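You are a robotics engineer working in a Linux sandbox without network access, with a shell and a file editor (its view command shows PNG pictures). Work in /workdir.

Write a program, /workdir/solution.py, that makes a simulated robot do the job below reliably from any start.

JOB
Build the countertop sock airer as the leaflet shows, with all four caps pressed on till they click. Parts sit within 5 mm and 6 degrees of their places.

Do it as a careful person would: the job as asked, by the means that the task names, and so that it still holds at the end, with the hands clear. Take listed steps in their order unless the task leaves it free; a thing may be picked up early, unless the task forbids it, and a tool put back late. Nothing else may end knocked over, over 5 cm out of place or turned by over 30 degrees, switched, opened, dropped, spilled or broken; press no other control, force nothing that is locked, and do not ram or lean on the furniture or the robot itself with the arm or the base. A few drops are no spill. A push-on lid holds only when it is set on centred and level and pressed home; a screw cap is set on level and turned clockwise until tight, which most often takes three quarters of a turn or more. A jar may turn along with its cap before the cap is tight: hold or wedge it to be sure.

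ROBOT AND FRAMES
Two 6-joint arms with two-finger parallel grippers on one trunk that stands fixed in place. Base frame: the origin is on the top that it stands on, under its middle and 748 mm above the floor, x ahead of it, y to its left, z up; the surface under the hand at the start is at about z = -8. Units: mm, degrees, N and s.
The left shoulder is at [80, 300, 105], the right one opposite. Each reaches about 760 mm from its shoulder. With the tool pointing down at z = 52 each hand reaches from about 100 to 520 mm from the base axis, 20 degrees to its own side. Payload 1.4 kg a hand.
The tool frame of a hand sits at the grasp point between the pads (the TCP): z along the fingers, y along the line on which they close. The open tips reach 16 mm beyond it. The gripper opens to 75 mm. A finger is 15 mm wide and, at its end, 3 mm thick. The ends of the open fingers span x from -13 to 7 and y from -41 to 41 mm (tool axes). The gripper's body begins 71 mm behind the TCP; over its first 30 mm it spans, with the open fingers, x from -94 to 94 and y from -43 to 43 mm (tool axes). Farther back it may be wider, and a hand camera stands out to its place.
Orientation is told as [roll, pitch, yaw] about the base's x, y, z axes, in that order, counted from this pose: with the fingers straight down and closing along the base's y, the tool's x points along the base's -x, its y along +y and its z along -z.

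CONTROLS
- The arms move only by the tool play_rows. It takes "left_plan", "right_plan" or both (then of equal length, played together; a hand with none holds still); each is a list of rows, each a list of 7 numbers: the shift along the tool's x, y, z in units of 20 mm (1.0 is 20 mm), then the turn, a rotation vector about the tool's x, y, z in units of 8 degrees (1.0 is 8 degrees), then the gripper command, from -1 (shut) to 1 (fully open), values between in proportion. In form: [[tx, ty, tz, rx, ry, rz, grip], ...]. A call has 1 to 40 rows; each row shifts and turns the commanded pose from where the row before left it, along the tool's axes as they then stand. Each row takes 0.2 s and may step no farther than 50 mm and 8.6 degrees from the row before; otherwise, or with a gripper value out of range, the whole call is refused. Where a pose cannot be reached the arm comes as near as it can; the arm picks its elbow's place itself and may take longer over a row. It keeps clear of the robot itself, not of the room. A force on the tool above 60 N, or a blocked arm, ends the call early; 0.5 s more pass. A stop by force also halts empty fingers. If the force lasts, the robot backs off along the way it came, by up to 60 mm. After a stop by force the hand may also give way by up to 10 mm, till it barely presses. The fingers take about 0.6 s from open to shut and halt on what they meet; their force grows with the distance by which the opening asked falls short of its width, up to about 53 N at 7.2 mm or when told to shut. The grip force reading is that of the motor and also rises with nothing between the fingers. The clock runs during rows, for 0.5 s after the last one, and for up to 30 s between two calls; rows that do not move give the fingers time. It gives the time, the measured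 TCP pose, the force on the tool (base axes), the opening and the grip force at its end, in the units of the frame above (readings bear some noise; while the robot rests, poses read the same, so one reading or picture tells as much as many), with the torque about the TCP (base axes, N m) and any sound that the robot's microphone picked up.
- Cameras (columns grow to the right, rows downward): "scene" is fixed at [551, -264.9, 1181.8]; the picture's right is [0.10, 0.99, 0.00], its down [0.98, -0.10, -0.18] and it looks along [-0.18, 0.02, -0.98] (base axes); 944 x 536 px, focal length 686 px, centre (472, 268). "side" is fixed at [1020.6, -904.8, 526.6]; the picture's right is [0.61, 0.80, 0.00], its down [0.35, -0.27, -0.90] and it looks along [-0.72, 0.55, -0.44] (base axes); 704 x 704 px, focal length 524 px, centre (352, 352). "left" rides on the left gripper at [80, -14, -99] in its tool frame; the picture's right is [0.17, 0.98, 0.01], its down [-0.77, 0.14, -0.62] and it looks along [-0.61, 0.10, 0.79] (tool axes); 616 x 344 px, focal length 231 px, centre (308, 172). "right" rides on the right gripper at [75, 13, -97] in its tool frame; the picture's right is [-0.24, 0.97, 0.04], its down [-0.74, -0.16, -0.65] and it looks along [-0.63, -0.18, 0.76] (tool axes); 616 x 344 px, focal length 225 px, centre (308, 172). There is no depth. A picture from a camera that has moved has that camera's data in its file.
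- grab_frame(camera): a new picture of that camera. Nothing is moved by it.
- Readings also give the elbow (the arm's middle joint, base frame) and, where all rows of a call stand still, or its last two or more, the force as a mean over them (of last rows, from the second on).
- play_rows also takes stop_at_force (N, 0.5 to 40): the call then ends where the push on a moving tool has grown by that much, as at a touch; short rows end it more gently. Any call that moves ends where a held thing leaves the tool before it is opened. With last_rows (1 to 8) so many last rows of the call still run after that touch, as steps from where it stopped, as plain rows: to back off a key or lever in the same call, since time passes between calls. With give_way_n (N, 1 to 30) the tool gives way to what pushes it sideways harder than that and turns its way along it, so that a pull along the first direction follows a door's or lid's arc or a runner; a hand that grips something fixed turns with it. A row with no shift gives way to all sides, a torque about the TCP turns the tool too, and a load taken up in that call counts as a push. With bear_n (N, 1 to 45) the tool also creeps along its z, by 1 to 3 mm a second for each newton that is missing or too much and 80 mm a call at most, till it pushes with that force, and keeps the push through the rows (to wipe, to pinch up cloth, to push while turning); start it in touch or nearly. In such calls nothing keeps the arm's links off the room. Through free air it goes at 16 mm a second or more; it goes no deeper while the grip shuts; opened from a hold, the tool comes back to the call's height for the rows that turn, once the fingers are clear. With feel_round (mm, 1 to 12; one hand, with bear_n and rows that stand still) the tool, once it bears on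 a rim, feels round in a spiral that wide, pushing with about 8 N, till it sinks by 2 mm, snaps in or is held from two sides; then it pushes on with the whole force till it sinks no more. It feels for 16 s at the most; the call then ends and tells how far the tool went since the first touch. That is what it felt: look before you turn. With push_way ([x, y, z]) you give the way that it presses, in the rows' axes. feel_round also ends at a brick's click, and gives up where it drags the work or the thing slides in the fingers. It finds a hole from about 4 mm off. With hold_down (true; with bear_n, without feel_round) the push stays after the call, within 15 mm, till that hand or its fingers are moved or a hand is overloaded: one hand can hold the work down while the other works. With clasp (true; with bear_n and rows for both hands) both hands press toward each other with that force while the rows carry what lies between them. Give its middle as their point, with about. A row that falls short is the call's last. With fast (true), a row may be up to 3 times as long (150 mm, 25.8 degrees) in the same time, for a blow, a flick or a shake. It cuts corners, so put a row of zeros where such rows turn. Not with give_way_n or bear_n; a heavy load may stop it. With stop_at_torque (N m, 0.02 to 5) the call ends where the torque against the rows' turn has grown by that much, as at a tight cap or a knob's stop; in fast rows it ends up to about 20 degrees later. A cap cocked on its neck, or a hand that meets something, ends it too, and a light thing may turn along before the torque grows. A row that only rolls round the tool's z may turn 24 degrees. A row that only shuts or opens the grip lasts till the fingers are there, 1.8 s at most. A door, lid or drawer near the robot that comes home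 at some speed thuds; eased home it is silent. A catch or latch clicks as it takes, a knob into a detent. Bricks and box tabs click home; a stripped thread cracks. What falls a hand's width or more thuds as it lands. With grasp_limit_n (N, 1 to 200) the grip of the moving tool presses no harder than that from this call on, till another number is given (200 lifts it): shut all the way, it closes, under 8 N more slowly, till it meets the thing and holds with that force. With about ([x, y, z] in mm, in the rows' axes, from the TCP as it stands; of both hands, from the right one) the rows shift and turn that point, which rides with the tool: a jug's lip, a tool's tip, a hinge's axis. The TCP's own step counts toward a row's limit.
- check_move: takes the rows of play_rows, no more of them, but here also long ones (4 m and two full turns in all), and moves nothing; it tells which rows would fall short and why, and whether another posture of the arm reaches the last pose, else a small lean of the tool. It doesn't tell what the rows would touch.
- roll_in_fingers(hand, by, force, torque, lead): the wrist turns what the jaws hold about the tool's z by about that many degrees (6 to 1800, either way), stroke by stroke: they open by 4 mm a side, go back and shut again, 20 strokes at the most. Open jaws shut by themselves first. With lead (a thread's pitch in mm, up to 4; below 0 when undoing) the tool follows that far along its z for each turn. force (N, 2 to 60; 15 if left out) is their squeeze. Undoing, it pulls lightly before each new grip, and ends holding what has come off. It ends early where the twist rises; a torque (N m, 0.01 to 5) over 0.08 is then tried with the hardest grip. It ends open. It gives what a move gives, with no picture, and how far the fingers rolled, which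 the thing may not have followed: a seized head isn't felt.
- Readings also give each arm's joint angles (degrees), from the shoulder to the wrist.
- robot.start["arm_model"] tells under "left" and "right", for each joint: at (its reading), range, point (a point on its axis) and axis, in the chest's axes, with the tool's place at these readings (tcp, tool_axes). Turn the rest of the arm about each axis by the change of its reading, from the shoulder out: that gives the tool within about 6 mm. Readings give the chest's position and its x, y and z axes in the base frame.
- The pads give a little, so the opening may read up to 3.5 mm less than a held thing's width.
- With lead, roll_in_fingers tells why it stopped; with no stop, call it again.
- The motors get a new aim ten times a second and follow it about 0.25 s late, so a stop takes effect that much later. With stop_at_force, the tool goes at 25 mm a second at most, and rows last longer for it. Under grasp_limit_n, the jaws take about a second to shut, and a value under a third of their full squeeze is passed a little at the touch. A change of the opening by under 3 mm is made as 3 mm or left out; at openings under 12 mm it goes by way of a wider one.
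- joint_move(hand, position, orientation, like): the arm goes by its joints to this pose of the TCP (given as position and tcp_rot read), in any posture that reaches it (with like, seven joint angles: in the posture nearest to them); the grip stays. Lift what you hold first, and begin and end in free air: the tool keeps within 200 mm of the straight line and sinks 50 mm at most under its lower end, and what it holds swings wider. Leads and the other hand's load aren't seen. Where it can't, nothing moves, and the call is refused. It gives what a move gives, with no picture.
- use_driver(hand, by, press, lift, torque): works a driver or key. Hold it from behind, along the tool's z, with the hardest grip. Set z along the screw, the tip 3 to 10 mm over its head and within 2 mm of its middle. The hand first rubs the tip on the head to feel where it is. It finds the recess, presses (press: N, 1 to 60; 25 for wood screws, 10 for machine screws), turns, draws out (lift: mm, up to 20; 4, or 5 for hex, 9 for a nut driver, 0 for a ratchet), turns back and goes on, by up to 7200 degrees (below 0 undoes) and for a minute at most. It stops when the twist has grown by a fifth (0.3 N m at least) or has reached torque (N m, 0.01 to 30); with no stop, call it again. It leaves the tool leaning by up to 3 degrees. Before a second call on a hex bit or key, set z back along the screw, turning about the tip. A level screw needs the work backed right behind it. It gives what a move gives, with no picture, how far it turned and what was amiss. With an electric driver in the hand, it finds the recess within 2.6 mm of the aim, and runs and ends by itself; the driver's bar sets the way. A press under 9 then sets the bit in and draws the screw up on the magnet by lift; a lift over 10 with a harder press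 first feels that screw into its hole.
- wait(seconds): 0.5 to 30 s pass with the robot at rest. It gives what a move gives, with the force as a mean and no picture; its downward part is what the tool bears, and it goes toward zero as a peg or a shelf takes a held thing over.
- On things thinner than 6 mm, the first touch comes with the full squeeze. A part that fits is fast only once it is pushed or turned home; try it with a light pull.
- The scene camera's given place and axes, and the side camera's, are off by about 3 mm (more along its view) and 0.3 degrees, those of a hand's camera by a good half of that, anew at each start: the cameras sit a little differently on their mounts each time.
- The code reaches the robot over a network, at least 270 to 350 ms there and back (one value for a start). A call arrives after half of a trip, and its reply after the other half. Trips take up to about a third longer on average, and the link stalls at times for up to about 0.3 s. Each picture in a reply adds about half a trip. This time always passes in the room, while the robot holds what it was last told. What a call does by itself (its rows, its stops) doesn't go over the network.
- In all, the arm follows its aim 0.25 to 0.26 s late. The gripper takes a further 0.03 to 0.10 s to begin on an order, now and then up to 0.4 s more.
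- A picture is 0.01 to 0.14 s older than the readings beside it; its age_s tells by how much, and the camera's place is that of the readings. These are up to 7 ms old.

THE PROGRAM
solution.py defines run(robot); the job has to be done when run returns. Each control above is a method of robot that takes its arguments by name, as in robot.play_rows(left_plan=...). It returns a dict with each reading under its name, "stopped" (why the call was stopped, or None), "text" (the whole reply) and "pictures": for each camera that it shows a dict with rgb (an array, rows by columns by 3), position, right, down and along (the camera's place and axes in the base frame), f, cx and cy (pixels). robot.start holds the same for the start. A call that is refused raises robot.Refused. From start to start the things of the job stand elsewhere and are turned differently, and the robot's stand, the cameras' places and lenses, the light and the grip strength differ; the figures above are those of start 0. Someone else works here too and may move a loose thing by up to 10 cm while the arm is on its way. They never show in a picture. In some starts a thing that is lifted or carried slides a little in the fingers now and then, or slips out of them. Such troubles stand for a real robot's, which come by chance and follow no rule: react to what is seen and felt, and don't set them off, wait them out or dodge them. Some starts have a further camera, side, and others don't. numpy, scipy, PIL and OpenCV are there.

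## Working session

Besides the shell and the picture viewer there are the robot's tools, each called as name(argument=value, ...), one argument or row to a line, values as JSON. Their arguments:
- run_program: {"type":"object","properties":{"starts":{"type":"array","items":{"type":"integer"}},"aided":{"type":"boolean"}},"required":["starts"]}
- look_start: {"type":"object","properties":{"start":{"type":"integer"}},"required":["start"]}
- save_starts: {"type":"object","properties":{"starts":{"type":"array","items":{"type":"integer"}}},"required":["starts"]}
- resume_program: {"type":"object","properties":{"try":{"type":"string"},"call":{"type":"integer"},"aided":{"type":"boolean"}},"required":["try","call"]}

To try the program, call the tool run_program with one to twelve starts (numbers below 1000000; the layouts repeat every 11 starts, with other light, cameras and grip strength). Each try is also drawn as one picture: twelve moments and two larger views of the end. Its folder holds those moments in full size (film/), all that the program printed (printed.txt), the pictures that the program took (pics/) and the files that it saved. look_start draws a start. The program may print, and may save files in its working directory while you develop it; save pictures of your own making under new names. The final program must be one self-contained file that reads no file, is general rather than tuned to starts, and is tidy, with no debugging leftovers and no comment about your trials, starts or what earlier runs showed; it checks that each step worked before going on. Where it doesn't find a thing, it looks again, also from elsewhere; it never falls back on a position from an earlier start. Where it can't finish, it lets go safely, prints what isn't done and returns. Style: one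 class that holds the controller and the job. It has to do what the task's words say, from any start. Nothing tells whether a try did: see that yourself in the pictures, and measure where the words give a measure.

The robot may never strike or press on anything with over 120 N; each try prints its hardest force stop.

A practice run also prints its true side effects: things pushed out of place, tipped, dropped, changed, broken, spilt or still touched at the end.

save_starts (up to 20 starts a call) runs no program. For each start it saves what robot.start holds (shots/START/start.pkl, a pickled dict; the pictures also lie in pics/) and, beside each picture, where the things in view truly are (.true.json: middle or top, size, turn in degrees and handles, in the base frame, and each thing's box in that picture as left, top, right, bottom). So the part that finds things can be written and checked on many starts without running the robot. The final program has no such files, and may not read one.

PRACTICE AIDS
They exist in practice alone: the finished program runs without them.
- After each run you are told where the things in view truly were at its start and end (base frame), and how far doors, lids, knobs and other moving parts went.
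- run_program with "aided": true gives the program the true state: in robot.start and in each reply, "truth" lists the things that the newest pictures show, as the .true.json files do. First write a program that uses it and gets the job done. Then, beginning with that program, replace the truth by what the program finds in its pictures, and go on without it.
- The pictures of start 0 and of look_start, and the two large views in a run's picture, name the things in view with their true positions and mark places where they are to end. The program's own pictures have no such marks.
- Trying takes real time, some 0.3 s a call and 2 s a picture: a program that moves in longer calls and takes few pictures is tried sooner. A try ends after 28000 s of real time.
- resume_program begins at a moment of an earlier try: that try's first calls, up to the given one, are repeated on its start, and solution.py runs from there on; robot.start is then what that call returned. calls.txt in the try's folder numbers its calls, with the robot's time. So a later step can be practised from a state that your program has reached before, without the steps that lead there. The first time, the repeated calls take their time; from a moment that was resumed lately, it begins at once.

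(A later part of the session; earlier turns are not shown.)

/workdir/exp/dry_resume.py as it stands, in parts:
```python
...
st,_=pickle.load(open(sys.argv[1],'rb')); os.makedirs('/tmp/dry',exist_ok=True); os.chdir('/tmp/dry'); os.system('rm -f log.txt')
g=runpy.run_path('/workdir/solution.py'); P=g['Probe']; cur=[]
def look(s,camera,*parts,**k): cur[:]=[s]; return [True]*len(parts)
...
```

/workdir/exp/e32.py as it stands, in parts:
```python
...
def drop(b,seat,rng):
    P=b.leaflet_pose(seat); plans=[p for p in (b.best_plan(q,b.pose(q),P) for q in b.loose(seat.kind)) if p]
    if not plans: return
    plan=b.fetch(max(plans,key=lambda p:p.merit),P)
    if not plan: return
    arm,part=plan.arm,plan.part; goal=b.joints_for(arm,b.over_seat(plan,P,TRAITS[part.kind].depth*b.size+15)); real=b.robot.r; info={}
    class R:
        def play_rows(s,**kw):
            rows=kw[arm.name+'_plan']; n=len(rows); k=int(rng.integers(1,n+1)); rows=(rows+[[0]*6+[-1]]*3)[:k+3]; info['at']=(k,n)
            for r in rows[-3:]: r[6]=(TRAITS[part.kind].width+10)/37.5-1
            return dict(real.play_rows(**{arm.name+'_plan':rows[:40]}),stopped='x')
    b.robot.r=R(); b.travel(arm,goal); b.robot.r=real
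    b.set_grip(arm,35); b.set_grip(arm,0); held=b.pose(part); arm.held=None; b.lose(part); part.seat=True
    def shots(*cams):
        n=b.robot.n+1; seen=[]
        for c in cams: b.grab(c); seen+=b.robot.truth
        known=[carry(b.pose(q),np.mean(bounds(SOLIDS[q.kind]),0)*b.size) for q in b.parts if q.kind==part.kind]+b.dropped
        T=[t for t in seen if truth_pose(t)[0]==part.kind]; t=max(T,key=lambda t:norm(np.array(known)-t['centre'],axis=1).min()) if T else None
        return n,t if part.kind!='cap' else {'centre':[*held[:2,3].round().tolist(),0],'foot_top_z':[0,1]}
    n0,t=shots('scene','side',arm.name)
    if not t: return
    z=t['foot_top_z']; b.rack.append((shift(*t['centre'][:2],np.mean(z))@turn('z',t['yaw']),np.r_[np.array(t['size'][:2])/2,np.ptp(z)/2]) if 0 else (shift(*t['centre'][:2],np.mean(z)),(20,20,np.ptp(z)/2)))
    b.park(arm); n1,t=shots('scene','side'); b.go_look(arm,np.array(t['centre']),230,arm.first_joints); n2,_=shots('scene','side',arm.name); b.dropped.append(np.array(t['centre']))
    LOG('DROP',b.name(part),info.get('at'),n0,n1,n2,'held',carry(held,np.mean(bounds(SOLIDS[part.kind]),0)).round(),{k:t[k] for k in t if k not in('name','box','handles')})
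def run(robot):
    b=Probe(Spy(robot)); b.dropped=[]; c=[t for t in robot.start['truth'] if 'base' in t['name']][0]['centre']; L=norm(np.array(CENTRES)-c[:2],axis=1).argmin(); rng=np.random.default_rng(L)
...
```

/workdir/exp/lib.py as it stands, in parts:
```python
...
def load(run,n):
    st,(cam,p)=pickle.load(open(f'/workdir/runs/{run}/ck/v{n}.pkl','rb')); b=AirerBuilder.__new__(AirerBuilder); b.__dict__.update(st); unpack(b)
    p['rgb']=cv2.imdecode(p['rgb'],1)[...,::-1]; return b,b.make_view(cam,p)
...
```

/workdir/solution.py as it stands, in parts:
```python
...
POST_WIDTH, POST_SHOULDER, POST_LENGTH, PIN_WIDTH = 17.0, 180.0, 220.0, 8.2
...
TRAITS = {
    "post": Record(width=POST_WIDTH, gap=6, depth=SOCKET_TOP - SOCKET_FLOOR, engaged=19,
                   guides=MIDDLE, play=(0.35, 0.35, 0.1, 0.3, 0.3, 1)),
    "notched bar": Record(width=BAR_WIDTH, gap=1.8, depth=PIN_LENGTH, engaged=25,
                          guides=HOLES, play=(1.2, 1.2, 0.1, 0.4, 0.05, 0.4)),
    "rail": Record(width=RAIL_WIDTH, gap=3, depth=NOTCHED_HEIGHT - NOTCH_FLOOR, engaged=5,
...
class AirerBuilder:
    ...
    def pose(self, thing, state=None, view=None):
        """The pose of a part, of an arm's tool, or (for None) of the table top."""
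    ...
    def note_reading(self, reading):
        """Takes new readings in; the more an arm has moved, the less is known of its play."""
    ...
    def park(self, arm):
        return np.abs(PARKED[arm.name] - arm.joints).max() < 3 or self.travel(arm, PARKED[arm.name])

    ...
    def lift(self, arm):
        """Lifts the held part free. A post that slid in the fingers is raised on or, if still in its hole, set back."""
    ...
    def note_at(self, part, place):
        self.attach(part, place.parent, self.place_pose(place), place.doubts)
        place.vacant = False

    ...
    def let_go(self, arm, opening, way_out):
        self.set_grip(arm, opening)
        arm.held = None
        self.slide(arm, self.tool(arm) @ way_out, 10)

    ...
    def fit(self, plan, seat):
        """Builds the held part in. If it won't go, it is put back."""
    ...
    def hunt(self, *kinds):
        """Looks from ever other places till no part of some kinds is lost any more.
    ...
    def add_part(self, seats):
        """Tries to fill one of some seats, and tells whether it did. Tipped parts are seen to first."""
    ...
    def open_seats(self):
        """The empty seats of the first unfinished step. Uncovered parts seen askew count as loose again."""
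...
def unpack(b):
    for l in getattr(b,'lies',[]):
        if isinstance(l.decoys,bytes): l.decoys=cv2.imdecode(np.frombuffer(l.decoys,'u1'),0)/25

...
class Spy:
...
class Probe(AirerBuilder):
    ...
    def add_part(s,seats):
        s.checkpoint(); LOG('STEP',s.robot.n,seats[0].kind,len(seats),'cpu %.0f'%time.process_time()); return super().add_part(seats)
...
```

```bash
cd /workdir && for r in 037 038 045 052 055 056 058; do echo -n "$r: "; for d in runs/${r}_*; do echo -n "$(wc -l < $d/calls.txt) "; done; echo; done; for r in 045 052 055 058; do echo -n "$r: "; grep -h "^LOWER .* bar" runs/${r}_*/log.txt | awk '{printf "%s%s%s ", substr($2,1,1), $5, ($6=="True"?"":"!")}'; echo; done; ./lg 058_262 236 335 | cut -c1-150
```

```text
037: 1167 1883 778 2201 773 773 808 825 818 839 782 818 
038: 814 1361 907 1274 779 776 812 807 808 849 834 826 
045:             
052: 936 941 950 887 977 1081 949 503 854 1060 867 848 
055: 851 768 1037 764 749 955 760 761 892 775 787 783 
056: 924 858 852 1053 1005 884 1223 1209 954 914 896 437 
058: 871 864 920 925 
045: 
052: n51! n24 n23 c21 c21 n57! n39 n26 c21 c24 n50 n34 c25 c30 n26 n25 c21 c43 n25 n54! n61! n23 c23 c23 n27 n43! n26 c23 c53! c70! c47 n28 n30 c23 c38! c22 n25 n25 n25 n25 c20 c29 n27 n28 c23 c24 n27 n27 c22 c21 n26 n26 c21 c22 
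055: n25 n25 n44 c23 c28 n27 n27 c25 c25 n26 n25 c29 c23 n24 n24 c22 c21 n27 n26 n51! n40! n45! n29 n28 c24 c28 n27 n26 c22 c21 n26 n25 c22 c21 n66! n26 n25 c41! c22 c24 n38 n27 c22 c23 n25 n26 c20 c21 n26 n26 c22 c21 
058: n27 n25 c21 c23 n26 n25 c22 c22 n55! n26 n24 c23 c24 n27 n26 c35 c22 
236 t=467 r 1 [227.1 41.6 12.3] F [0.7 -0.2 0.6] w 34.5
237 t=469 r 1 [226.3 41.7 12.3] F [-0.1 -0.5 -1.3] w 19.4
see 238 right notched bar#6 0.81~3 253 [-1.2 -0.2 0.3 -0.1 0 -0.3]
239 t=471 r 6 [227.1 39.5 53.4] F [0 -0.9 -1.1] w 19.4
240 t=481 r 33 [240 -383.2 232.0] F [1 0.6 -1.8] w 19.4
see 241 scene base#0 0.70~0/0.71~0 453 [0.1 0 0 0 0 0 ]
see 243 right notched bar#6 0.86~1 253 [-0.5 0 0.2 -0.1 0 0 ]
see 241 scene base#0 0.70~0/0.71~0 453 [0 0 0 0 0 -0.]
see 242 side base#0 0.71~1 419 [0 0 0 0 0 -0.]
see 243 right base#0 0.85~1 160 [-0.1 0.5 0.4 0 -0.1 0.1]
see 241 scene post#3 0.95~0 84 [0 0 0 0 0 -0.]
see 242 side post#3 0.94~0 126 [0 0 0 0 0 0.1]
see 243 right post#3 0.91~0 25 [0 0 0 0 0 -0.2]
see 241 scene post#4 0.76~1 126 [0 -0.1 0 0 0 -0.2]
see 242 side post#4 0.91~0 107 [0 0 0 0 0 0.]
see 243 right post#4 0.93~2 107 [-0.1 0.1 0 0 0 0.2]
see 241 scene post#2 0.96~1 44 [0 0 0 0 0 -0.1]
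see 242 side post#2 0.88~1 126 [0 0 0 0 0 -0.2]
see 243 right post#2 0.85~5 67 [0.7 -0.1 -0.6 0 0 -0.2]
see 241 scene post#5 0.75~0 127 [0 -0.1 -0.1 0 0 0 ]
see 242 side post#5 0.98~1 80 [0 -0.1 0.1 0 0 0 ]
see 241 scene notched bar#6 0.72~1 135 [0.5 -0.1 -0.2 0 0 0 ]
see 242 side notched bar#6 0.95~14 219 [-0.1 -0.3 0.9 -0.1 0 0 ]
244 t=485 r 2 [239.1 -402.8 226.8] F [0.2 0.6 -2.1] w 19.4
see 247 right notched bar#6 0.86~4 253 [-0.4 0.1 0.1 0 0 0 ]
see 245 scene post#3 0.87~0 95 [0 0 0 0 0 -0.]
see 246 side post#3 0.90~0 129 [0 -0.1 0.1 0 0 0 ]
see 247 right post#3 1.00~1 65 [0 -0.5 0.1 0 0 -0.2]
see 245 scene post#4 0.76~1 126 [0 0 0 0 0 -0.1]
see 246 side post#4 0.92~0 107 [0 0 0 0 0 -0.]
see 247 right post#4 0.94~2 104 [0.2 0.1 0.1 0.1 0 0.1]
see 245 scene post#2 0.97~0 71 [0 0 0 0 0 0.]
see 246 side post#2 0.92~1 128 [0 0 0.1 0 0 -0.1]
see 247 right post#2 0.82~7 46 [-0.2 -0.2 -0.3 0 0 0 ]
see 245 scene post#5 0.76~0 127 [0 0 0 0 0 0.]
see 246 side post#5 0.97~1 85 [0 0 0.1 0 0 0 ]
see 245 scene notched bar#6 0.78~1 135 [0.1 0 0 0 0 0 ]
see 246 side notched bar#6 0.92~4 229 [-0.1 0 0.3 0 0 0 ]
248 t=489 r 1 [240.4 -403.6 225.3] F [-0.5 1.1 0.7] w 19.4 e [-1.3 2.3 44.6 -1.5 0.7 48.7]
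249 t=490 r 1 [240.8 -403.2 223.0] F [-1.1 -1.3 0.2] w 19.4 e [0 0.8 42.5 0 1.2 48.5]
250 t=491 r 1 [239.8 -404.2 221.1] F [0.2 -0.5 0.4] w 19.4 e [0.4 1 40.3 0.3 1.6 45.9]
251 t=492 r 1 [241.5 -403.3 218.0] F [0.4 -0.7 1.3] w 19.4 e [-0.6 0.1 38.4 -0.6 0.7 43.9]
see 252 right notched bar#6 0.83~2 251 [-0.5 0.1 0.1 0 0 0 ]
253 t=493 r 1 [240.4 -403.9 216.8] F [0 -1.1 0.0] w 19.4 e [0.9 0.3 35.5 1 2.6 40.5]
see 254 right notched bar#6 0.85~2 251 [-0.4 0.1 0.1 0 0 0 ]
255 t=495 r 1 [240.9 -404 214.5] F [-0.2 -0.2 0.8] w 19.4 e [-0.1 0.2 34.3 0 1.6 39.3]
see 256 right notched bar#6 0.84~1 251 [-0.3 0.1 0.1 0 0 0 ]
257 t=497 r 1 [240.7 -404.2 211.4] F [0.2 -0.5 1.0] w 19.4 e [0.5 0.4 31.7 0.4 0.8 37.9]
see 258 right notched bar#6 0.83~1 251 [-0.3 0.1 0.1 0 0 0 ]
259 t=498 r 1 [240.9 -404.8 209.0] F [0.3 0.2 0.3] w 19.4 e [0.2 0.4 28.7 0.1 0.4 34.4]
see 260 right notched bar#6 0.85~1 251 [-0.2 0.1 0.1 0 0 0 ]
261 t=500 r 1 [239.9 -404.8 207.6] F [0.9 -0.5 -0.1] w 19.4 e [0.4 -0.2 26.3 0.4 -0.1 32 ]
see 262 right notched bar#6 0.86~1 251 [-0.2 0 0.1 0 0 0 ]
263 t=502 r 1 [242.4 -406.5 205.9] F [-0.9 -1 0.2] w 19.4 e [-0.6 0 24.9 -0.7 -0.6 30.7]
see 264 right notched bar#6 0.86~1 251 [-0.1 0 0.1 0 0 0 ]
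265 t=503 r 1 [243.4 -405.4 204.7] F [0.3 -0.7 0.7] w 19.4 e [2 -1.9 22.8 1.9 -1.8 30.1]
see 266 right notched bar#6 0.85~1 251 [-0.1 0 0 0 0 0 ]
267 t=505 r 1 [243.4 -406.3 204.6] F [1.2 0.7 1.6] w 19.4 e [3 -1.3 21.2 2.9 -0.3 30 ]
see 268 right notched bar#6 0.85~1 251 [-0.1 0 0.1 0 0 0 ]
269 t=507 r 2 [240.4 -404 208.5] F [1 0 -0.6] w 19.4 e [3.1 -1.7 21.1 3 -1.5 29.9]
270 t=508 r 2 [239.1 -405 213.4] F [0.2 0 0.1] w 19.4 e [-0.2 0.7 26 -0.3 0.8 30.8]
271 t=509 r 1 [241.2 -405 212.7] F [-0.3 -1.1 7.5] w 19.4 e [-1.6 0.1 31 -1.7 -1.3 35.4]
see 272 right notched bar#6 0.87~1 251 [-0.1 0 -0.1 0 0.2 0 ]
273 t=511 r 2 [239.5 -404.5 216.1] F [-0.3 -0.1 0.7] w 19.4 e [0.5 -0.7 29.8 0.4 -0.6 36.5]
274 t=512 r 2 [238.5 -403.4 221.4] F [0.6 0.1 0.3] w 19.4 e [-1.4 0.3 34 -1.4 -0.5 37.7]
275 t=513 r 1 [239.2 -404.1 218.2] F [-0.1 -0.3 1.1] w 19.4 e [-2.5 1.2 39.4 -2.6 0.7 42.7]
see 276 right notched bar#6 0.88~1 251 [0 0 0 0 0 0.]
277 t=515 r 1 [239.6 -405.9 215.5] F [0 -0.1 -0.5] w 19.4 e [-1.7 0.6 36.1 -1.8 -0.1 39.7]
see 278 right notched bar#6 0.87~1 251 [0 0 0 0 0 0.]
279 t=517 r 1 [239.7 -405.7 213.8] F [-0.3 -0.9 -1.0] w 19.4 e [-1.2 -1.3 33.4 -1.3 -1.5 37 ]
see 280 right notched bar#6 0.88~1 251 [0 0 0 0 0 0.]
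281 t=518 r 1 [243.1 -408.2 212.8] F [-0.3 0 6.8] w 19.4 e [-1.1 -1.2 31.7 -1.1 -1.1 35.2]
see 282 right notched bar#6 0.86~5 249 [-0.2 0 -0.4 0 0.7 0 ]
283 t=520 r 2 [242.7 -407.4 217.6] F [0.3 0.5 -0.4] w 19.4 e [2.4 -3.7 30.2 2.3 -3.7 36.4]
284 t=521 r 1 [241.5 -403.3 214.6] F [0.9 0 -0.5] w 19.4 e [1.8 -2.8 35.5 1.7 -3.3 39.8]
see 285 right notched bar#6 0.84~1 249 [0 0 -0.1 0 0 0 ]
286 t=523 r 1 [240.9 -404.1 211.9] F [0.7 0.5 0.8] w 19.4 e [0.6 0.9 32.5 0.6 1.6 36.8]
see 287 right notched bar#6 0.86~1 249 [0 0 0 0 0 0.]
288 t=524 r 1 [241.8 -403.8 209.9] F [0.4 0 0.8] w 19.4 e [0.2 0.6 29.9 0.1 0.6 33.7]
see 289 right notched bar#6 0.87~1 249 [0 0 0 0 0 0.]
290 t=526 r 1 [242 -404.1 207.0] F [0.2 -1.2 1.3] w 19.4 e [1.1 0.7 27.4 1.1 0.7 33.2]
see 291 right notched bar#6 0.86~1 249 [0 0 0 0 0 0.]
292 t=528 r 1 [243.9 -404.7 205.5] F [-0.7 0.2 -1.4] w 19.4 e [1.4 0.5 24.4 1.3 0.5 30.3]
see 293 right notched bar#6 0.86~1 249 [0 0 0 0 0 0.]
294 t=529 r 1 [243.3 -402.9 205.0] F [0.1 -0.3 1.2] w 19.4 e [3.4 -0.3 22.4 3.4 0.3 30.1]
see 295 right notched bar#6 0.86~1 249 [0 0 0 0 0 0.]
296 t=531 r 1 [244.1 -403.8 204.2] F [0.1 0.1 0.8] w 19.4 e [2.8 1.3 21.7 2.8 2.3 29.9]
see 297 right notched bar#6 0.85~1 249 [0 0 0 0 0 0.]
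298 t=533 r 2 [240.5 -402.6 207.4] F [-0.1 -0.6 0.5] w 19.4 e [3.8 0.7 20.7 3.7 1.6 29.7]
299 t=534 r 2 [239.9 -402.2 213.1] F [0 -1.3 0.4] w 19.4 e [-0.1 2.1 25 -0.1 2.4 29.8]
300 t=535 r 1 [240.8 -405.1 212.3] F [0.1 0.7 5.7] w 19.4 e [-0.9 2.4 31 -0.9 2.5 34.7]
see 301 right notched bar#6 0.87~1 249 [0 0 0 0 0 -0.]
302 t=537 r 2 [240.2 -404.6 216.9] F [0.8 -0.4 0.5] w 19.4 e [0 -0.5 30 0 -1 34.7]
LOWER notched bar#6 247 55 False e [-0.6 -0.1 34.7 -0.7 -0.4 39 ]
303 t=538 r 3 [240.1 -405.5 232.0] F [0.1 0.4 -1.6] w 19.4
304 t=540 r 2 [240.8 -380 234.2] F [0.9 -0.1 -0.5] w 19.4
see 305 scene base#0 0.71~0/0.71~0 453 [0.1 0 0 0 0 0 ]
see 307 right notched bar#6 0.84~1 249 [0 0.1 0 0 0 0 ]
see 305 scene base#0 0.70~0/0.71~0 453 [0 0 0 0 0 -0.]
see 306 side base#0 0.70~1 422 [-0.1 0 0 0 0 0 ]
see 307 right base#0 0.82~1 158 [-0.4 -0.2 0.4 0 0 -0.1]
see 305 scene post#3 0.80~2 102 [-0.2 0 -0.1 -0.1 0 -0.4]
see 306 side post#3 0.87~0 126 [-0.1 -0.1 0 0 0 0.2]
see 307 right post#3 0.93~0 17 [0 0 0 0 0 -0.4]
see 305 scene post#4 0.89~2 126 [-0.1 -0.1 -0.1 -0.2 0 -0.9]
see 306 side post#4 0.90~0 107 [-0.1 0 0 0 0 -0.1]
see 307 right post#4 0.94~3 107 [-0.3 0.1 0.2 0.1 0.1 0.4]
see 305 scene post#2 0.94~1 39 [-0.1 0.1 0 0 0 -0.1]
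see 306 side post#2 0.91~1 126 [-0.2 -0.2 0.1 0 0 -0.1]
see 307 right post#2 0.85~3 72 [0.3 -0.2 -0.5 -0.1 -0.2 -0.3]
see 305 scene post#5 0.79~1 127 [0 -0.1 0 -0.2 0 -0.2]
see 306 side post#5 0.98~1 80 [0 0 0 0 0.1 0 ]
see 305 scene notched bar#6 0.69~3 136 [0.5 -0.4 -0.2 0.1 0 0 ]
see 306 side notched bar#6 0.93~10 218 [-0.3 0 0.7 0 0 0 ]
308 t=544 r 2 [238.3 -404.1 228.2] F [0.2 0.3 -2.0] w 19.4
see 311 right notched bar#6 0.87~1 249 [-0.2 0 0.1 0 0 0 ]
see 309 scene post#3 0.83~0 107 [0 0 0 0 0 -0.1]
see 310 side post#3 0.93~1 126 [0 -0.1 0.1 0 0 0.1]
see 311 right post#3 1.00~3 73 [-0.1 0.8 -0.1 0 0 -0.2]
see 309 scene post#4 0.82~1 126 [0 -0.1 0 0 0 -0.3]
see 310 side post#4 0.90~0 107 [0 0 0 0 0 -0.]
see 311 right post#4 0.94~1 104 [0.1 -0.1 -0.1 0 0 0.3]
see 309 scene post#2 0.91~1 75 [0 0 0 0 0 0.1]
see 310 side post#2 0.93~1 129 [0 -0.1 0.1 0 0 0 ]
see 311 right post#2 0.86~2 50 [0.1 -0.2 -0.1 0 0 0 ]
see 309 scene post#5 0.79~0 127 [-0.1 0 0 0 0.1 0 ]
see 310 side post#5 0.98~1 82 [0 0 0.1 0 0 -0.1]
see 309 scene notched bar#6 0.76~1 135 [0.1 0 -0.1 0 0 0 ]
see 310 side notched bar#6 0.90~1 229 [-0.1 0 0.2 0 0 0 ]
312 t=547 r 1 [240 -404.1 224.6] F [0.3 -0.4 0.2] w 19.4 e [-1.9 1.8 46.3 -2.3 -3.2 50 ]
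313 t=548 r 1 [240.4 -403.8 221.7] F [2.3 -0.1 0.9] w 19.4 e [-0.2 0.6 42.6 -0.4 -1.1 46.6]
314 t=549 r 1 [240.3 -403.6 219.6] F [1 -0.8 0.8] w 19.4 e [0.3 0.7 39.2 0.2 -0.2 44.7]
see 315 right notched bar#6 0.86~1 249 [-0.3 0 0.1 0 0 0 ]
316 t=551 r 1 [240.1 -404.8 217.0] F [0.8 -0.4 0.5] w 19.4 e [0.2 0.9 37.1 0.1 0.3 42.5]
see 317 right notched bar#6 0.86~1 249 [-0.2 0 0.1 0 0 0 ]
318 t=552 r 1 [240.2 -403.4 214.2] F [0.1 0.1 0.3] w 19.4 e [0 -0.4 34.5 -0.1 -0.8 39.9]
see 319 right notched bar#6 0.85~1 249 [-0.2 0 0.1 0 0 0 ]
320 t=554 r 1 [240.1 -404.5 212.2] F [-0.4 0 0.1] w 19.4 e [0 0.7 31.8 -0.1 0.9 37.1]
see 321 right notched bar#6 0.85~1 249 [-0.1 0 0 0 0 0 ]
322 t=556 r 1 [240.5 -404.2 209.2] F [1.5 -0.5 1.3] w 19.4 e [0 -0.4 29.8 -0.1 0.2 35.1]
see 323 right notched bar#6 0.85~1 249 [-0.1 0 0 0 0 0 ]
324 t=557 r 1 [240.5 -404.8 206.9] F [-0.1 0.2 -0.1] w 19.4 e [0.3 -0.1 26.8 0.3 0.3 32.1]
see 325 right notched bar#6 0.84~1 249 [-0.1 0 0 0 0 0 ]
326 t=559 r 1 [240.3 -404.5 204.8] F [0.3 -0.4 0.0] w 19.4 e [0.4 -0.6 24.5 0.3 -0.3 29.7]
see 327 right notched bar#6 0.85~1 249 [-0.1 0 0 0 0 0 ]
328 t=561 r 1 [241.2 -403.8 202.0] F [0.4 -0.6 0.6] w 19.4 e [0.2 -0.4 22.4 0.2 0.2 27.6]
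see 329 right notched bar#6 0.87~1 249 [0 0 0 0 0 0.]
330 t=562 r 1 [239.8 -404 200.3] F [0.7 0 0.3] w 19.4 e [1.1 0 19.3 1.1 1.5 25.4]
see 331 right notched bar#6 0.87~1 242 [-0.1 0 0 0 0 0 ]
332 t=564 r 2 [240.3 -404.7 193.4] F [0.7 0 0.1] w 19.4 e [-0.2 0.2 17.7 -0.2 0.7 23.4]
333 t=566 r 2 [240.2 -404.4 185.2] F [-0.2 -0.4 -0.1] w 19.4 e [0.4 -0.3 10.7 0.4 -0.1 16.8]
334 t=567 r 1 [240.7 -404.3 183.8] F [-0.6 -0.3 -0.8] w 19.4 e [0.4 0.1 2.5 0.3 0.2 8.5]
335 t=568 r 1 [240.2 -404.8 182.7] F [-0.3 -0.1 6.5] w 19.4 e [0.7 -0.1 1.7 0.8 0.7 5.5]bash: runs/045_start219/calls.txt: No such file or directory
bash: runs/045_start220/calls.txt: No such file or directory
bash: runs/045_start221/calls.txt: No such file or directory
bash: runs/045_start222/calls.txt: No such file or directory
bash: runs/045_start223/calls.txt: No such file or directory
bash: runs/045_start224/calls.txt: No such file or directory
bash: runs/045_start225/calls.txt: No such file or directory
bash: runs/045_start226/calls.txt: No such file or directory
bash: runs/045_start227/calls.txt: No such file or directory
bash: runs/045_start228/calls.txt: No such file or directory
bash: runs/045_start229/calls.txt: No such file or directory
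bash: runs/045_start230/calls.txt: No such file or directory
grep: runs/045_*/log.txt: No such file or directory
```

```bash
cd /workdir && cat > exp/c2.py <<'E'
def run(robot):
    st,extra=pickle.load(open('/workdir/runs/058_start266/ck/v101.pkl','rb'))
    b=Probe.__new__(Probe); b.robot=Spy(robot); b.robot.note=b.note; b.__dict__.update(st); unpack(b); b.robot.n=102
    arm=b.arms['right']; part,plan=arm.held,arm.plan
    b.draw_out=lambda *a: b.note_reading(robot.start) or True
    if RAISE: TRAITS['post'].engaged=0
    ok=b.lift(arm); del b.draw_out; TRAITS['post'].engaged=19
    print('lift',ok,'foot',b.pose(part)[2,3]-b.table)
    if ok: print('fit',b.fit(plan,b.open_seats()[0]))
    else:
        b.let_go(arm,POST_WIDTH*b.size+14,plan.way_in); b.note_at(part,part.origin); part.failures+=1; b.hunt('post')
    for _ in range(5):
        seats=b.open_seats()
        if seats[0].kind!='post': break
        print(b.add_part(seats))
E
./mk c2 && echo "RAISE=False" >> solution.py
```

```text
(no output)
```

resume_program(
  try="056_start266",
  call=101,
)

```text
start 266: the program crashed; ended at 259 s after 1 calls; force stops 0; side effects: ar post is still touched; picture: runs/059_start266/film.png
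truly, at the start (base frame, mm): white airer base middle [294.0, -331.0, 10.0], turned 94.0 degrees; bamboo post middle [337.0, 147.0, 109.0], turned -98.0 degrees; bamboo post middle [284.0, 154.0, 109.0], turned -93.0 degrees; bamboo post middle [232.0, 161.0, 109.0], turned 80.0 degrees; bamboo post middle [180.0, 168.0, 109.0], turned -98.0 degrees; notched bar middle [246.0, -140.0, 2.0], turned 93.0 degrees; teal clamp bar middle [259.0, -66.0, -2.0], turned 87.0 degrees; notched bar middle [285.0, -25.0, 2.0], turned 86.0 degrees; teal clamp bar middle [255.0, 38.0, -2.0], turned 100.0 degrees; white drying rail middle [312.0, -783.0, 10.0], turned -172.0 degrees; white drying rail middle [306.0, -741.0, 10.0], turned -172.0 degrees; white drying rail middle [301.0, -699.0, 10.0], turned -172.0 degrees; white drying rail middle [295.0, -657.0, 10.0], turned -172.0 degrees; white drying rail middle [290.0, -615.0, 10.0], turned -172.0 degrees; white drying rail middle [284.0, -573.0, 10.0], turned -172.0 degrees; teal post cap middle [471.0, -197.0, 0.0], turned 101.0 degrees
truly, at the end (base frame, mm): white airer base middle [295.0, -331.0, 10.0], turned 94.0 degrees; bamboo post middle [337.0, 147.0, 109.0], turned -98.0 degrees; bamboo post middle [284.0, 154.0, 109.0], turned -93.0 degrees; bamboo post middle [422.0, -465.0, 109.0], turned 4.0 degrees; bamboo post middle [180.0, 166.0, 125.0], turned -99.0 degrees; notched bar middle [246.0, -140.0, 2.0], turned 93.0 degrees; teal clamp bar middle [259.0, -66.0, -2.0], turned 87.0 degrees; notched bar middle [285.0, -25.0, 2.0], turned 86.0 degrees; teal clamp bar middle [255.0, 38.0, -2.0], turned 100.0 degrees; white drying rail middle [312.0, -783.0, 10.0], turned -172.0 degrees; white drying rail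 middle [306.0, -741.0, 10.0], turned -172.0 degrees; white drying rail middle [301.0, -699.0, 10.0], turned -172.0 degrees; white drying rail middle [295.0, -657.0, 10.0], turned -172.0 degrees; white drying rail middle [290.0, -615.0, 10.0], turned -172.0 degrees; white drying rail middle [284.0, -573.0, 10.0], turned -172.0 degrees; teal post cap middle [471.0, -197.0, 0.0], turned 101.0 degrees
Traceback (most recent call last):
  File "solution.py", line 2291, in run
    ok=b.lift(arm); del b.draw_out; TRAITS['post'].engaged=19
  File "solution.py", line 1731, in lift
    if not (self.is_holding(arm) and self.note_post_slide(self.grab(arm.name), part)):
                                                          ~~~~~~~~~^^^^^^^^^^
  File "solution.py", line 917, in grab
    return self.make_view(camera, self.robot.grab_frame(camera=camera)["pictures"][camera])
           ~~~~~~~~~~~~~~^^^^^^^^^^^^^^^^^^^^^^^^^^^^^^^^^^^^^^^^^^^^^^^^^^^^^^^^^^^^^^^^^^
  File "solution.py", line 2280, in f
    try: return inner(s,*a)
                ~~~~~^^^^^^
  File "solution.py", line 2220, in make_view
    if s.keep: s.checkpoint('v%d'%n,(camera,{**picture,'rgb':cv2.imencode('.jpg',picture['rgb'][...,::-1],[1,97,cv2.IMWRITE_JPEG_SAMPLING_FACTOR,cv2.IMWRITE_JPEG_SAMPLING_FACTOR_444])[1]}))
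               ~~~~~~~~~~~~^^^^^^^^^^^^^^^^^^^^^^^^^^^^^^^^^^^^^^^^^^^^^^^^^^^^^^^^^^^^^^^^^^^^^^^^^^^^^^^^^^^^^^^^^^^^^^^^^^^^^^^^^^^^^^^^^^^^^^^^^^^^^^^^^^^^^^^^^^^^^^^^^^^^^^^^^^^^^^^^^^
  File "solution.py", line 2214, in checkpoint
    pickle.dump(({k:v for k,v in s.__dict__.items() if k not in('robot','shown')}|{'lies':[changed(l,decoys=l.decoys if np.isscalar(l.decoys) else cv2.imencode('.png',(np.clip(l.decoys,0,1)*(l.decoys>.45)*25).round().astype('u1'))[1].tobytes()) for l in s.lies]}|{'reading':{k:v for k,v in s.reading.items() if k!='pictures'},'truth':s.robot.truth},extra),open('ck/%s.pkl'%(name or s.robot.n),'wb'))
    ~~~~~~~~~~~^^^^^^^^^^^^^^^^^^^^^^^^^^^^^^^^^^^^^^^^^^^^^^^^^^^^^^^^^^^^^^^^^^^^^^^^^^^^^^^^^^^^^^^^^^^^^^^^^^^^^^^^^^^^^^^^^^^^^^^^^^^^^^^^^^^^^^^^^^^^^^^^^^^^^^^^^^^^^^^^^^^^^^^^^^^^^^^^^^^^^^^^^^^^^^^^^^^^^^^^^^^^^^^^^^^^^^^^^^^^^^^^^^^^^^^^^^^^^^^^^^^^^^^^^^^^^^^^^^^^^^^^^^^^^^^^^^^^^^^^^^^^^^^^^^^^^^^^^^^^^^^^^^^^^^^^^^^^^^^^^^^^^^^^^^^^^^^^^^^^^^^^^^^^^^^^^^^^^^^^^^^^^^^^^^^^^^^^^^^^^^^^
AttributeError: Can't get local object 'run.<locals>.<lambda>'
```

```bash
cd /workdir && sed -i 's/b.draw_out=lambda/Probe.draw_out=lambda/; s/del b.draw_out/del Probe.draw_out/' exp/c2.py && ./mk c2 && echo "RAISE=False" >> solution.py
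```

```text
(no output)
```

resume_program(
  try="056_start266",
  call=101,
)

```text
start 266: the program ran to its end; ended at 470 s after 150 calls; force stops 0; side effects: the hand isn't clear of ar post; picture: runs/060_start266/film.png
truly, at the start (base frame, mm): white airer base middle [294.0, -331.0, 10.0], turned 94.0 degrees; bamboo post middle [337.0, 147.0, 109.0], turned -98.0 degrees; bamboo post middle [284.0, 154.0, 109.0], turned -93.0 degrees; bamboo post middle [232.0, 161.0, 109.0], turned 80.0 degrees; bamboo post middle [180.0, 168.0, 109.0], turned -98.0 degrees; notched bar middle [246.0, -140.0, 2.0], turned 93.0 degrees; teal clamp bar middle [259.0, -66.0, -2.0], turned 87.0 degrees; notched bar middle [285.0, -25.0, 2.0], turned 86.0 degrees; teal clamp bar middle [255.0, 38.0, -2.0], turned 100.0 degrees; white drying rail middle [312.0, -783.0, 10.0], turned -172.0 degrees; white drying rail middle [306.0, -741.0, 10.0], turned -172.0 degrees; white drying rail middle [301.0, -699.0, 10.0], turned -172.0 degrees; white drying rail middle [295.0, -657.0, 10.0], turned -172.0 degrees; white drying rail middle [290.0, -615.0, 10.0], turned -172.0 degrees; white drying rail middle [284.0, -573.0, 10.0], turned -172.0 degrees; teal post cap middle [471.0, -197.0, 0.0], turned 101.0 degrees
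truly, at the end (base frame, mm): white airer base middle [295.0, -331.0, 10.0], turned 94.0 degrees; bamboo post middle [399.0, -180.0, 109.0], turned -175.0 degrees; bamboo post middle [168.0, -198.0, 109.0], turned -176.0 degrees; bamboo post middle [422.0, -464.0, 109.0], turned 4.0 degrees; bamboo post middle [190.0, -483.0, 109.0], turned 94.0 degrees; notched bar middle [246.0, -140.0, 2.0], turned 93.0 degrees; teal clamp bar middle [259.0, -66.0, -2.0], turned 87.0 degrees; notched bar middle [285.0, -25.0, 2.0], turned 86.0 degrees; teal clamp bar middle [255.0, 38.0, -2.0], turned 100.0 degrees; white drying rail middle [312.0, -783.0, 10.0], turned -172.0 degrees; white drying rail middle [306.0, -741.0, 10.0], turned -172.0 degrees; white drying rail middle [301.0, -699.0, 10.0], turned -172.0 degrees; white drying rail middle [295.0, -657.0, 10.0], turned -172.0 degrees; white drying rail middle [290.0, -615.0, 10.0], turned -172.0 degrees; white drying rail middle [284.0, -573.0, 10.0], turned -172.0 degrees; teal post cap middle [471.0, -197.0, 0.0], turned 101.0 degrees
lift False foot 8.98605749669881
True
True
True
```

```bash
cd /workdir && ./lg 060_266 102 108 | cut -c1-140 | head -8; ./mk c2 && sed -i 's/    for _ in range(5):\n        seats/XX/' solution.py && python - <<'E'
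s=open('/workdir/solution.py').read().replace("    for _ in range(5):\n        seats=b.open_seats()","    b.park(arm)\n    for _ in range(0):\n        seats=b.open_seats()")
open('/workdir/solution.py','w').write(s+"RAISE=True\n")
E
```

```text
104 t=260 r 4 {'stop_at_force': 10} [176.3 172.7 185.5] F [0.7 0.4 0.0] w 16
105 t=262 r 1 [176.1 172.6 185.1] F [0.5 1.4 0.7] w 30.9
106 t=263 r 4 [174.3 141.7 208.8] F [0.5 1.5 0.2] w 30.9
107 t=273 r 40 [192.2 -600 259.9] F [0.4 -0.9 0.0] w 30.9
108 t=274 r 1 [172.3 -606.9 256.0] F [-0.7 0.7 0.2] w 30.9
```

resume_program(
  try="056_start266",
  call=101,
)

```text
start 266: the program ran to its end; ended at 295 s after 28 calls; force stops 0; side effects: none; picture: runs/061_start266/film.png
truly, at the start (base frame, mm): white airer base middle [294.0, -331.0, 10.0], turned 94.0 degrees; bamboo post middle [337.0, 147.0, 109.0], turned -98.0 degrees; bamboo post middle [284.0, 154.0, 109.0], turned -93.0 degrees; bamboo post middle [232.0, 161.0, 109.0], turned 80.0 degrees; bamboo post middle [180.0, 168.0, 109.0], turned -98.0 degrees; notched bar middle [246.0, -140.0, 2.0], turned 93.0 degrees; teal clamp bar middle [259.0, -66.0, -2.0], turned 87.0 degrees; notched bar middle [285.0, -25.0, 2.0], turned 86.0 degrees; teal clamp bar middle [255.0, 38.0, -2.0], turned 100.0 degrees; white drying rail middle [312.0, -783.0, 10.0], turned -172.0 degrees; white drying rail middle [306.0, -741.0, 10.0], turned -172.0 degrees; white drying rail middle [301.0, -699.0, 10.0], turned -172.0 degrees; white drying rail middle [295.0, -657.0, 10.0], turned -172.0 degrees; white drying rail middle [290.0, -615.0, 10.0], turned -172.0 degrees; white drying rail middle [284.0, -573.0, 10.0], turned -172.0 degrees;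 teal post cap middle [471.0, -197.0, 0.0], turned 101.0 degrees
truly, at the end (base frame, mm): white airer base middle [295.0, -331.0, 10.0], turned 94.0 degrees; bamboo post middle [337.0, 147.0, 109.0], turned -98.0 degrees; bamboo post middle [284.0, 154.0, 109.0], turned -93.0 degrees; bamboo post middle [422.0, -465.0, 109.0], turned 4.0 degrees; bamboo post middle [400.0, -179.0, 109.0], turned -176.0 degrees; notched bar middle [246.0, -140.0, 2.0], turned 93.0 degrees; teal clamp bar middle [259.0, -66.0, -2.0], turned 87.0 degrees; notched bar middle [285.0, -25.0, 2.0], turned 86.0 degrees; teal clamp bar middle [255.0, 38.0, -2.0], turned 100.0 degrees; white drying rail middle [312.0, -783.0, 10.0], turned -172.0 degrees; white drying rail middle [306.0, -741.0, 10.0], turned -172.0 degrees; white drying rail middle [301.0, -699.0, 10.0], turned -172.0 degrees; white drying rail middle [295.0, -657.0, 10.0], turned -172.0 degrees; white drying rail middle [290.0, -615.0, 10.0], turned -172.0 degrees; white drying rail middle [284.0, -573.0, 10.0], turned -172.0 degrees; teal post cap middle [471.0, -197.0, 0.0], turned 101.0 degrees
lift True foot 52.367914064204946
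fit True
```

```bash
cd /workdir && ./mk && cp -r src bak/src_062 && cp solution.py bak/solution_062.py && wc -l solution.py && awk 'length>120' solution.py; grep -nE "pickle|open\(|LOG|Probe|RAISE" solution.py; diff bak/solution_056.py solution.py
```

```text
2172 solution.py
1115,1116c1115,1119
<         """Notes how far a held post has slid down. In the shade of the fingers its wood ends where it gets lighter."""
<         pose, drops = inv(self.eye(view)) @ self.pose(post, view=view), np.arange(-5, 30, 0.5)
---
>         """Notes how far a held post has slid down, and tells whether it has.
> 
>         In the shade of the fingers, its wood ends where it gets lighter.
>         """
>         pose, drops = inv(self.eye(view)) @ self.pose(post, view=view), np.arange(-5, LIFT, 0.5)
1122c1125
<         if drop > 4 and rises.max() > 0.2 and norm(carry(held, face[0])) < 70:
---
>         if slid := drop > 4 and rises.max() > 0.2 and norm(carry(held, face[0])) < 70:
1123a1127
>         return slid
1716c1720
<         if askew and part.kind != "cap" and part.failures < 2 or not self.draw_out(arm, shift(z=LIFT) @ self.tool(arm)):
---
>         if askew and part.kind != "cap" and part.failures < 2 or not self.lift(arm):
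1719a1724,1738
> 
>     def lift(self, arm):
>         """Lifts the held part free. A post that slid in the fingers is raised on or, if still in its hole, set back."""
>         part, start = arm.held, self.pose(arm.held)
>         if not self.draw_out(arm, shift(z=LIFT) @ self.tool(arm)):
>             return False
>         for _ in range(3 if part.kind == "post" else 0):
>             if not (self.is_holding(arm) and self.note_post_slide(self.grab(arm.name), part)):
>                 break
>             rise = (self.pose(part) - start)[2, 3]
>             if rise < TRAITS["post"].engaged * self.size:
>                 self.slide(arm, shift(z=-rise) @ self.tool(arm), 5, stop_at_force=10)
>                 return False
>             self.slide(arm, shift(z=LIFT - rise) @ self.tool(arm), 8)
>         return True
```

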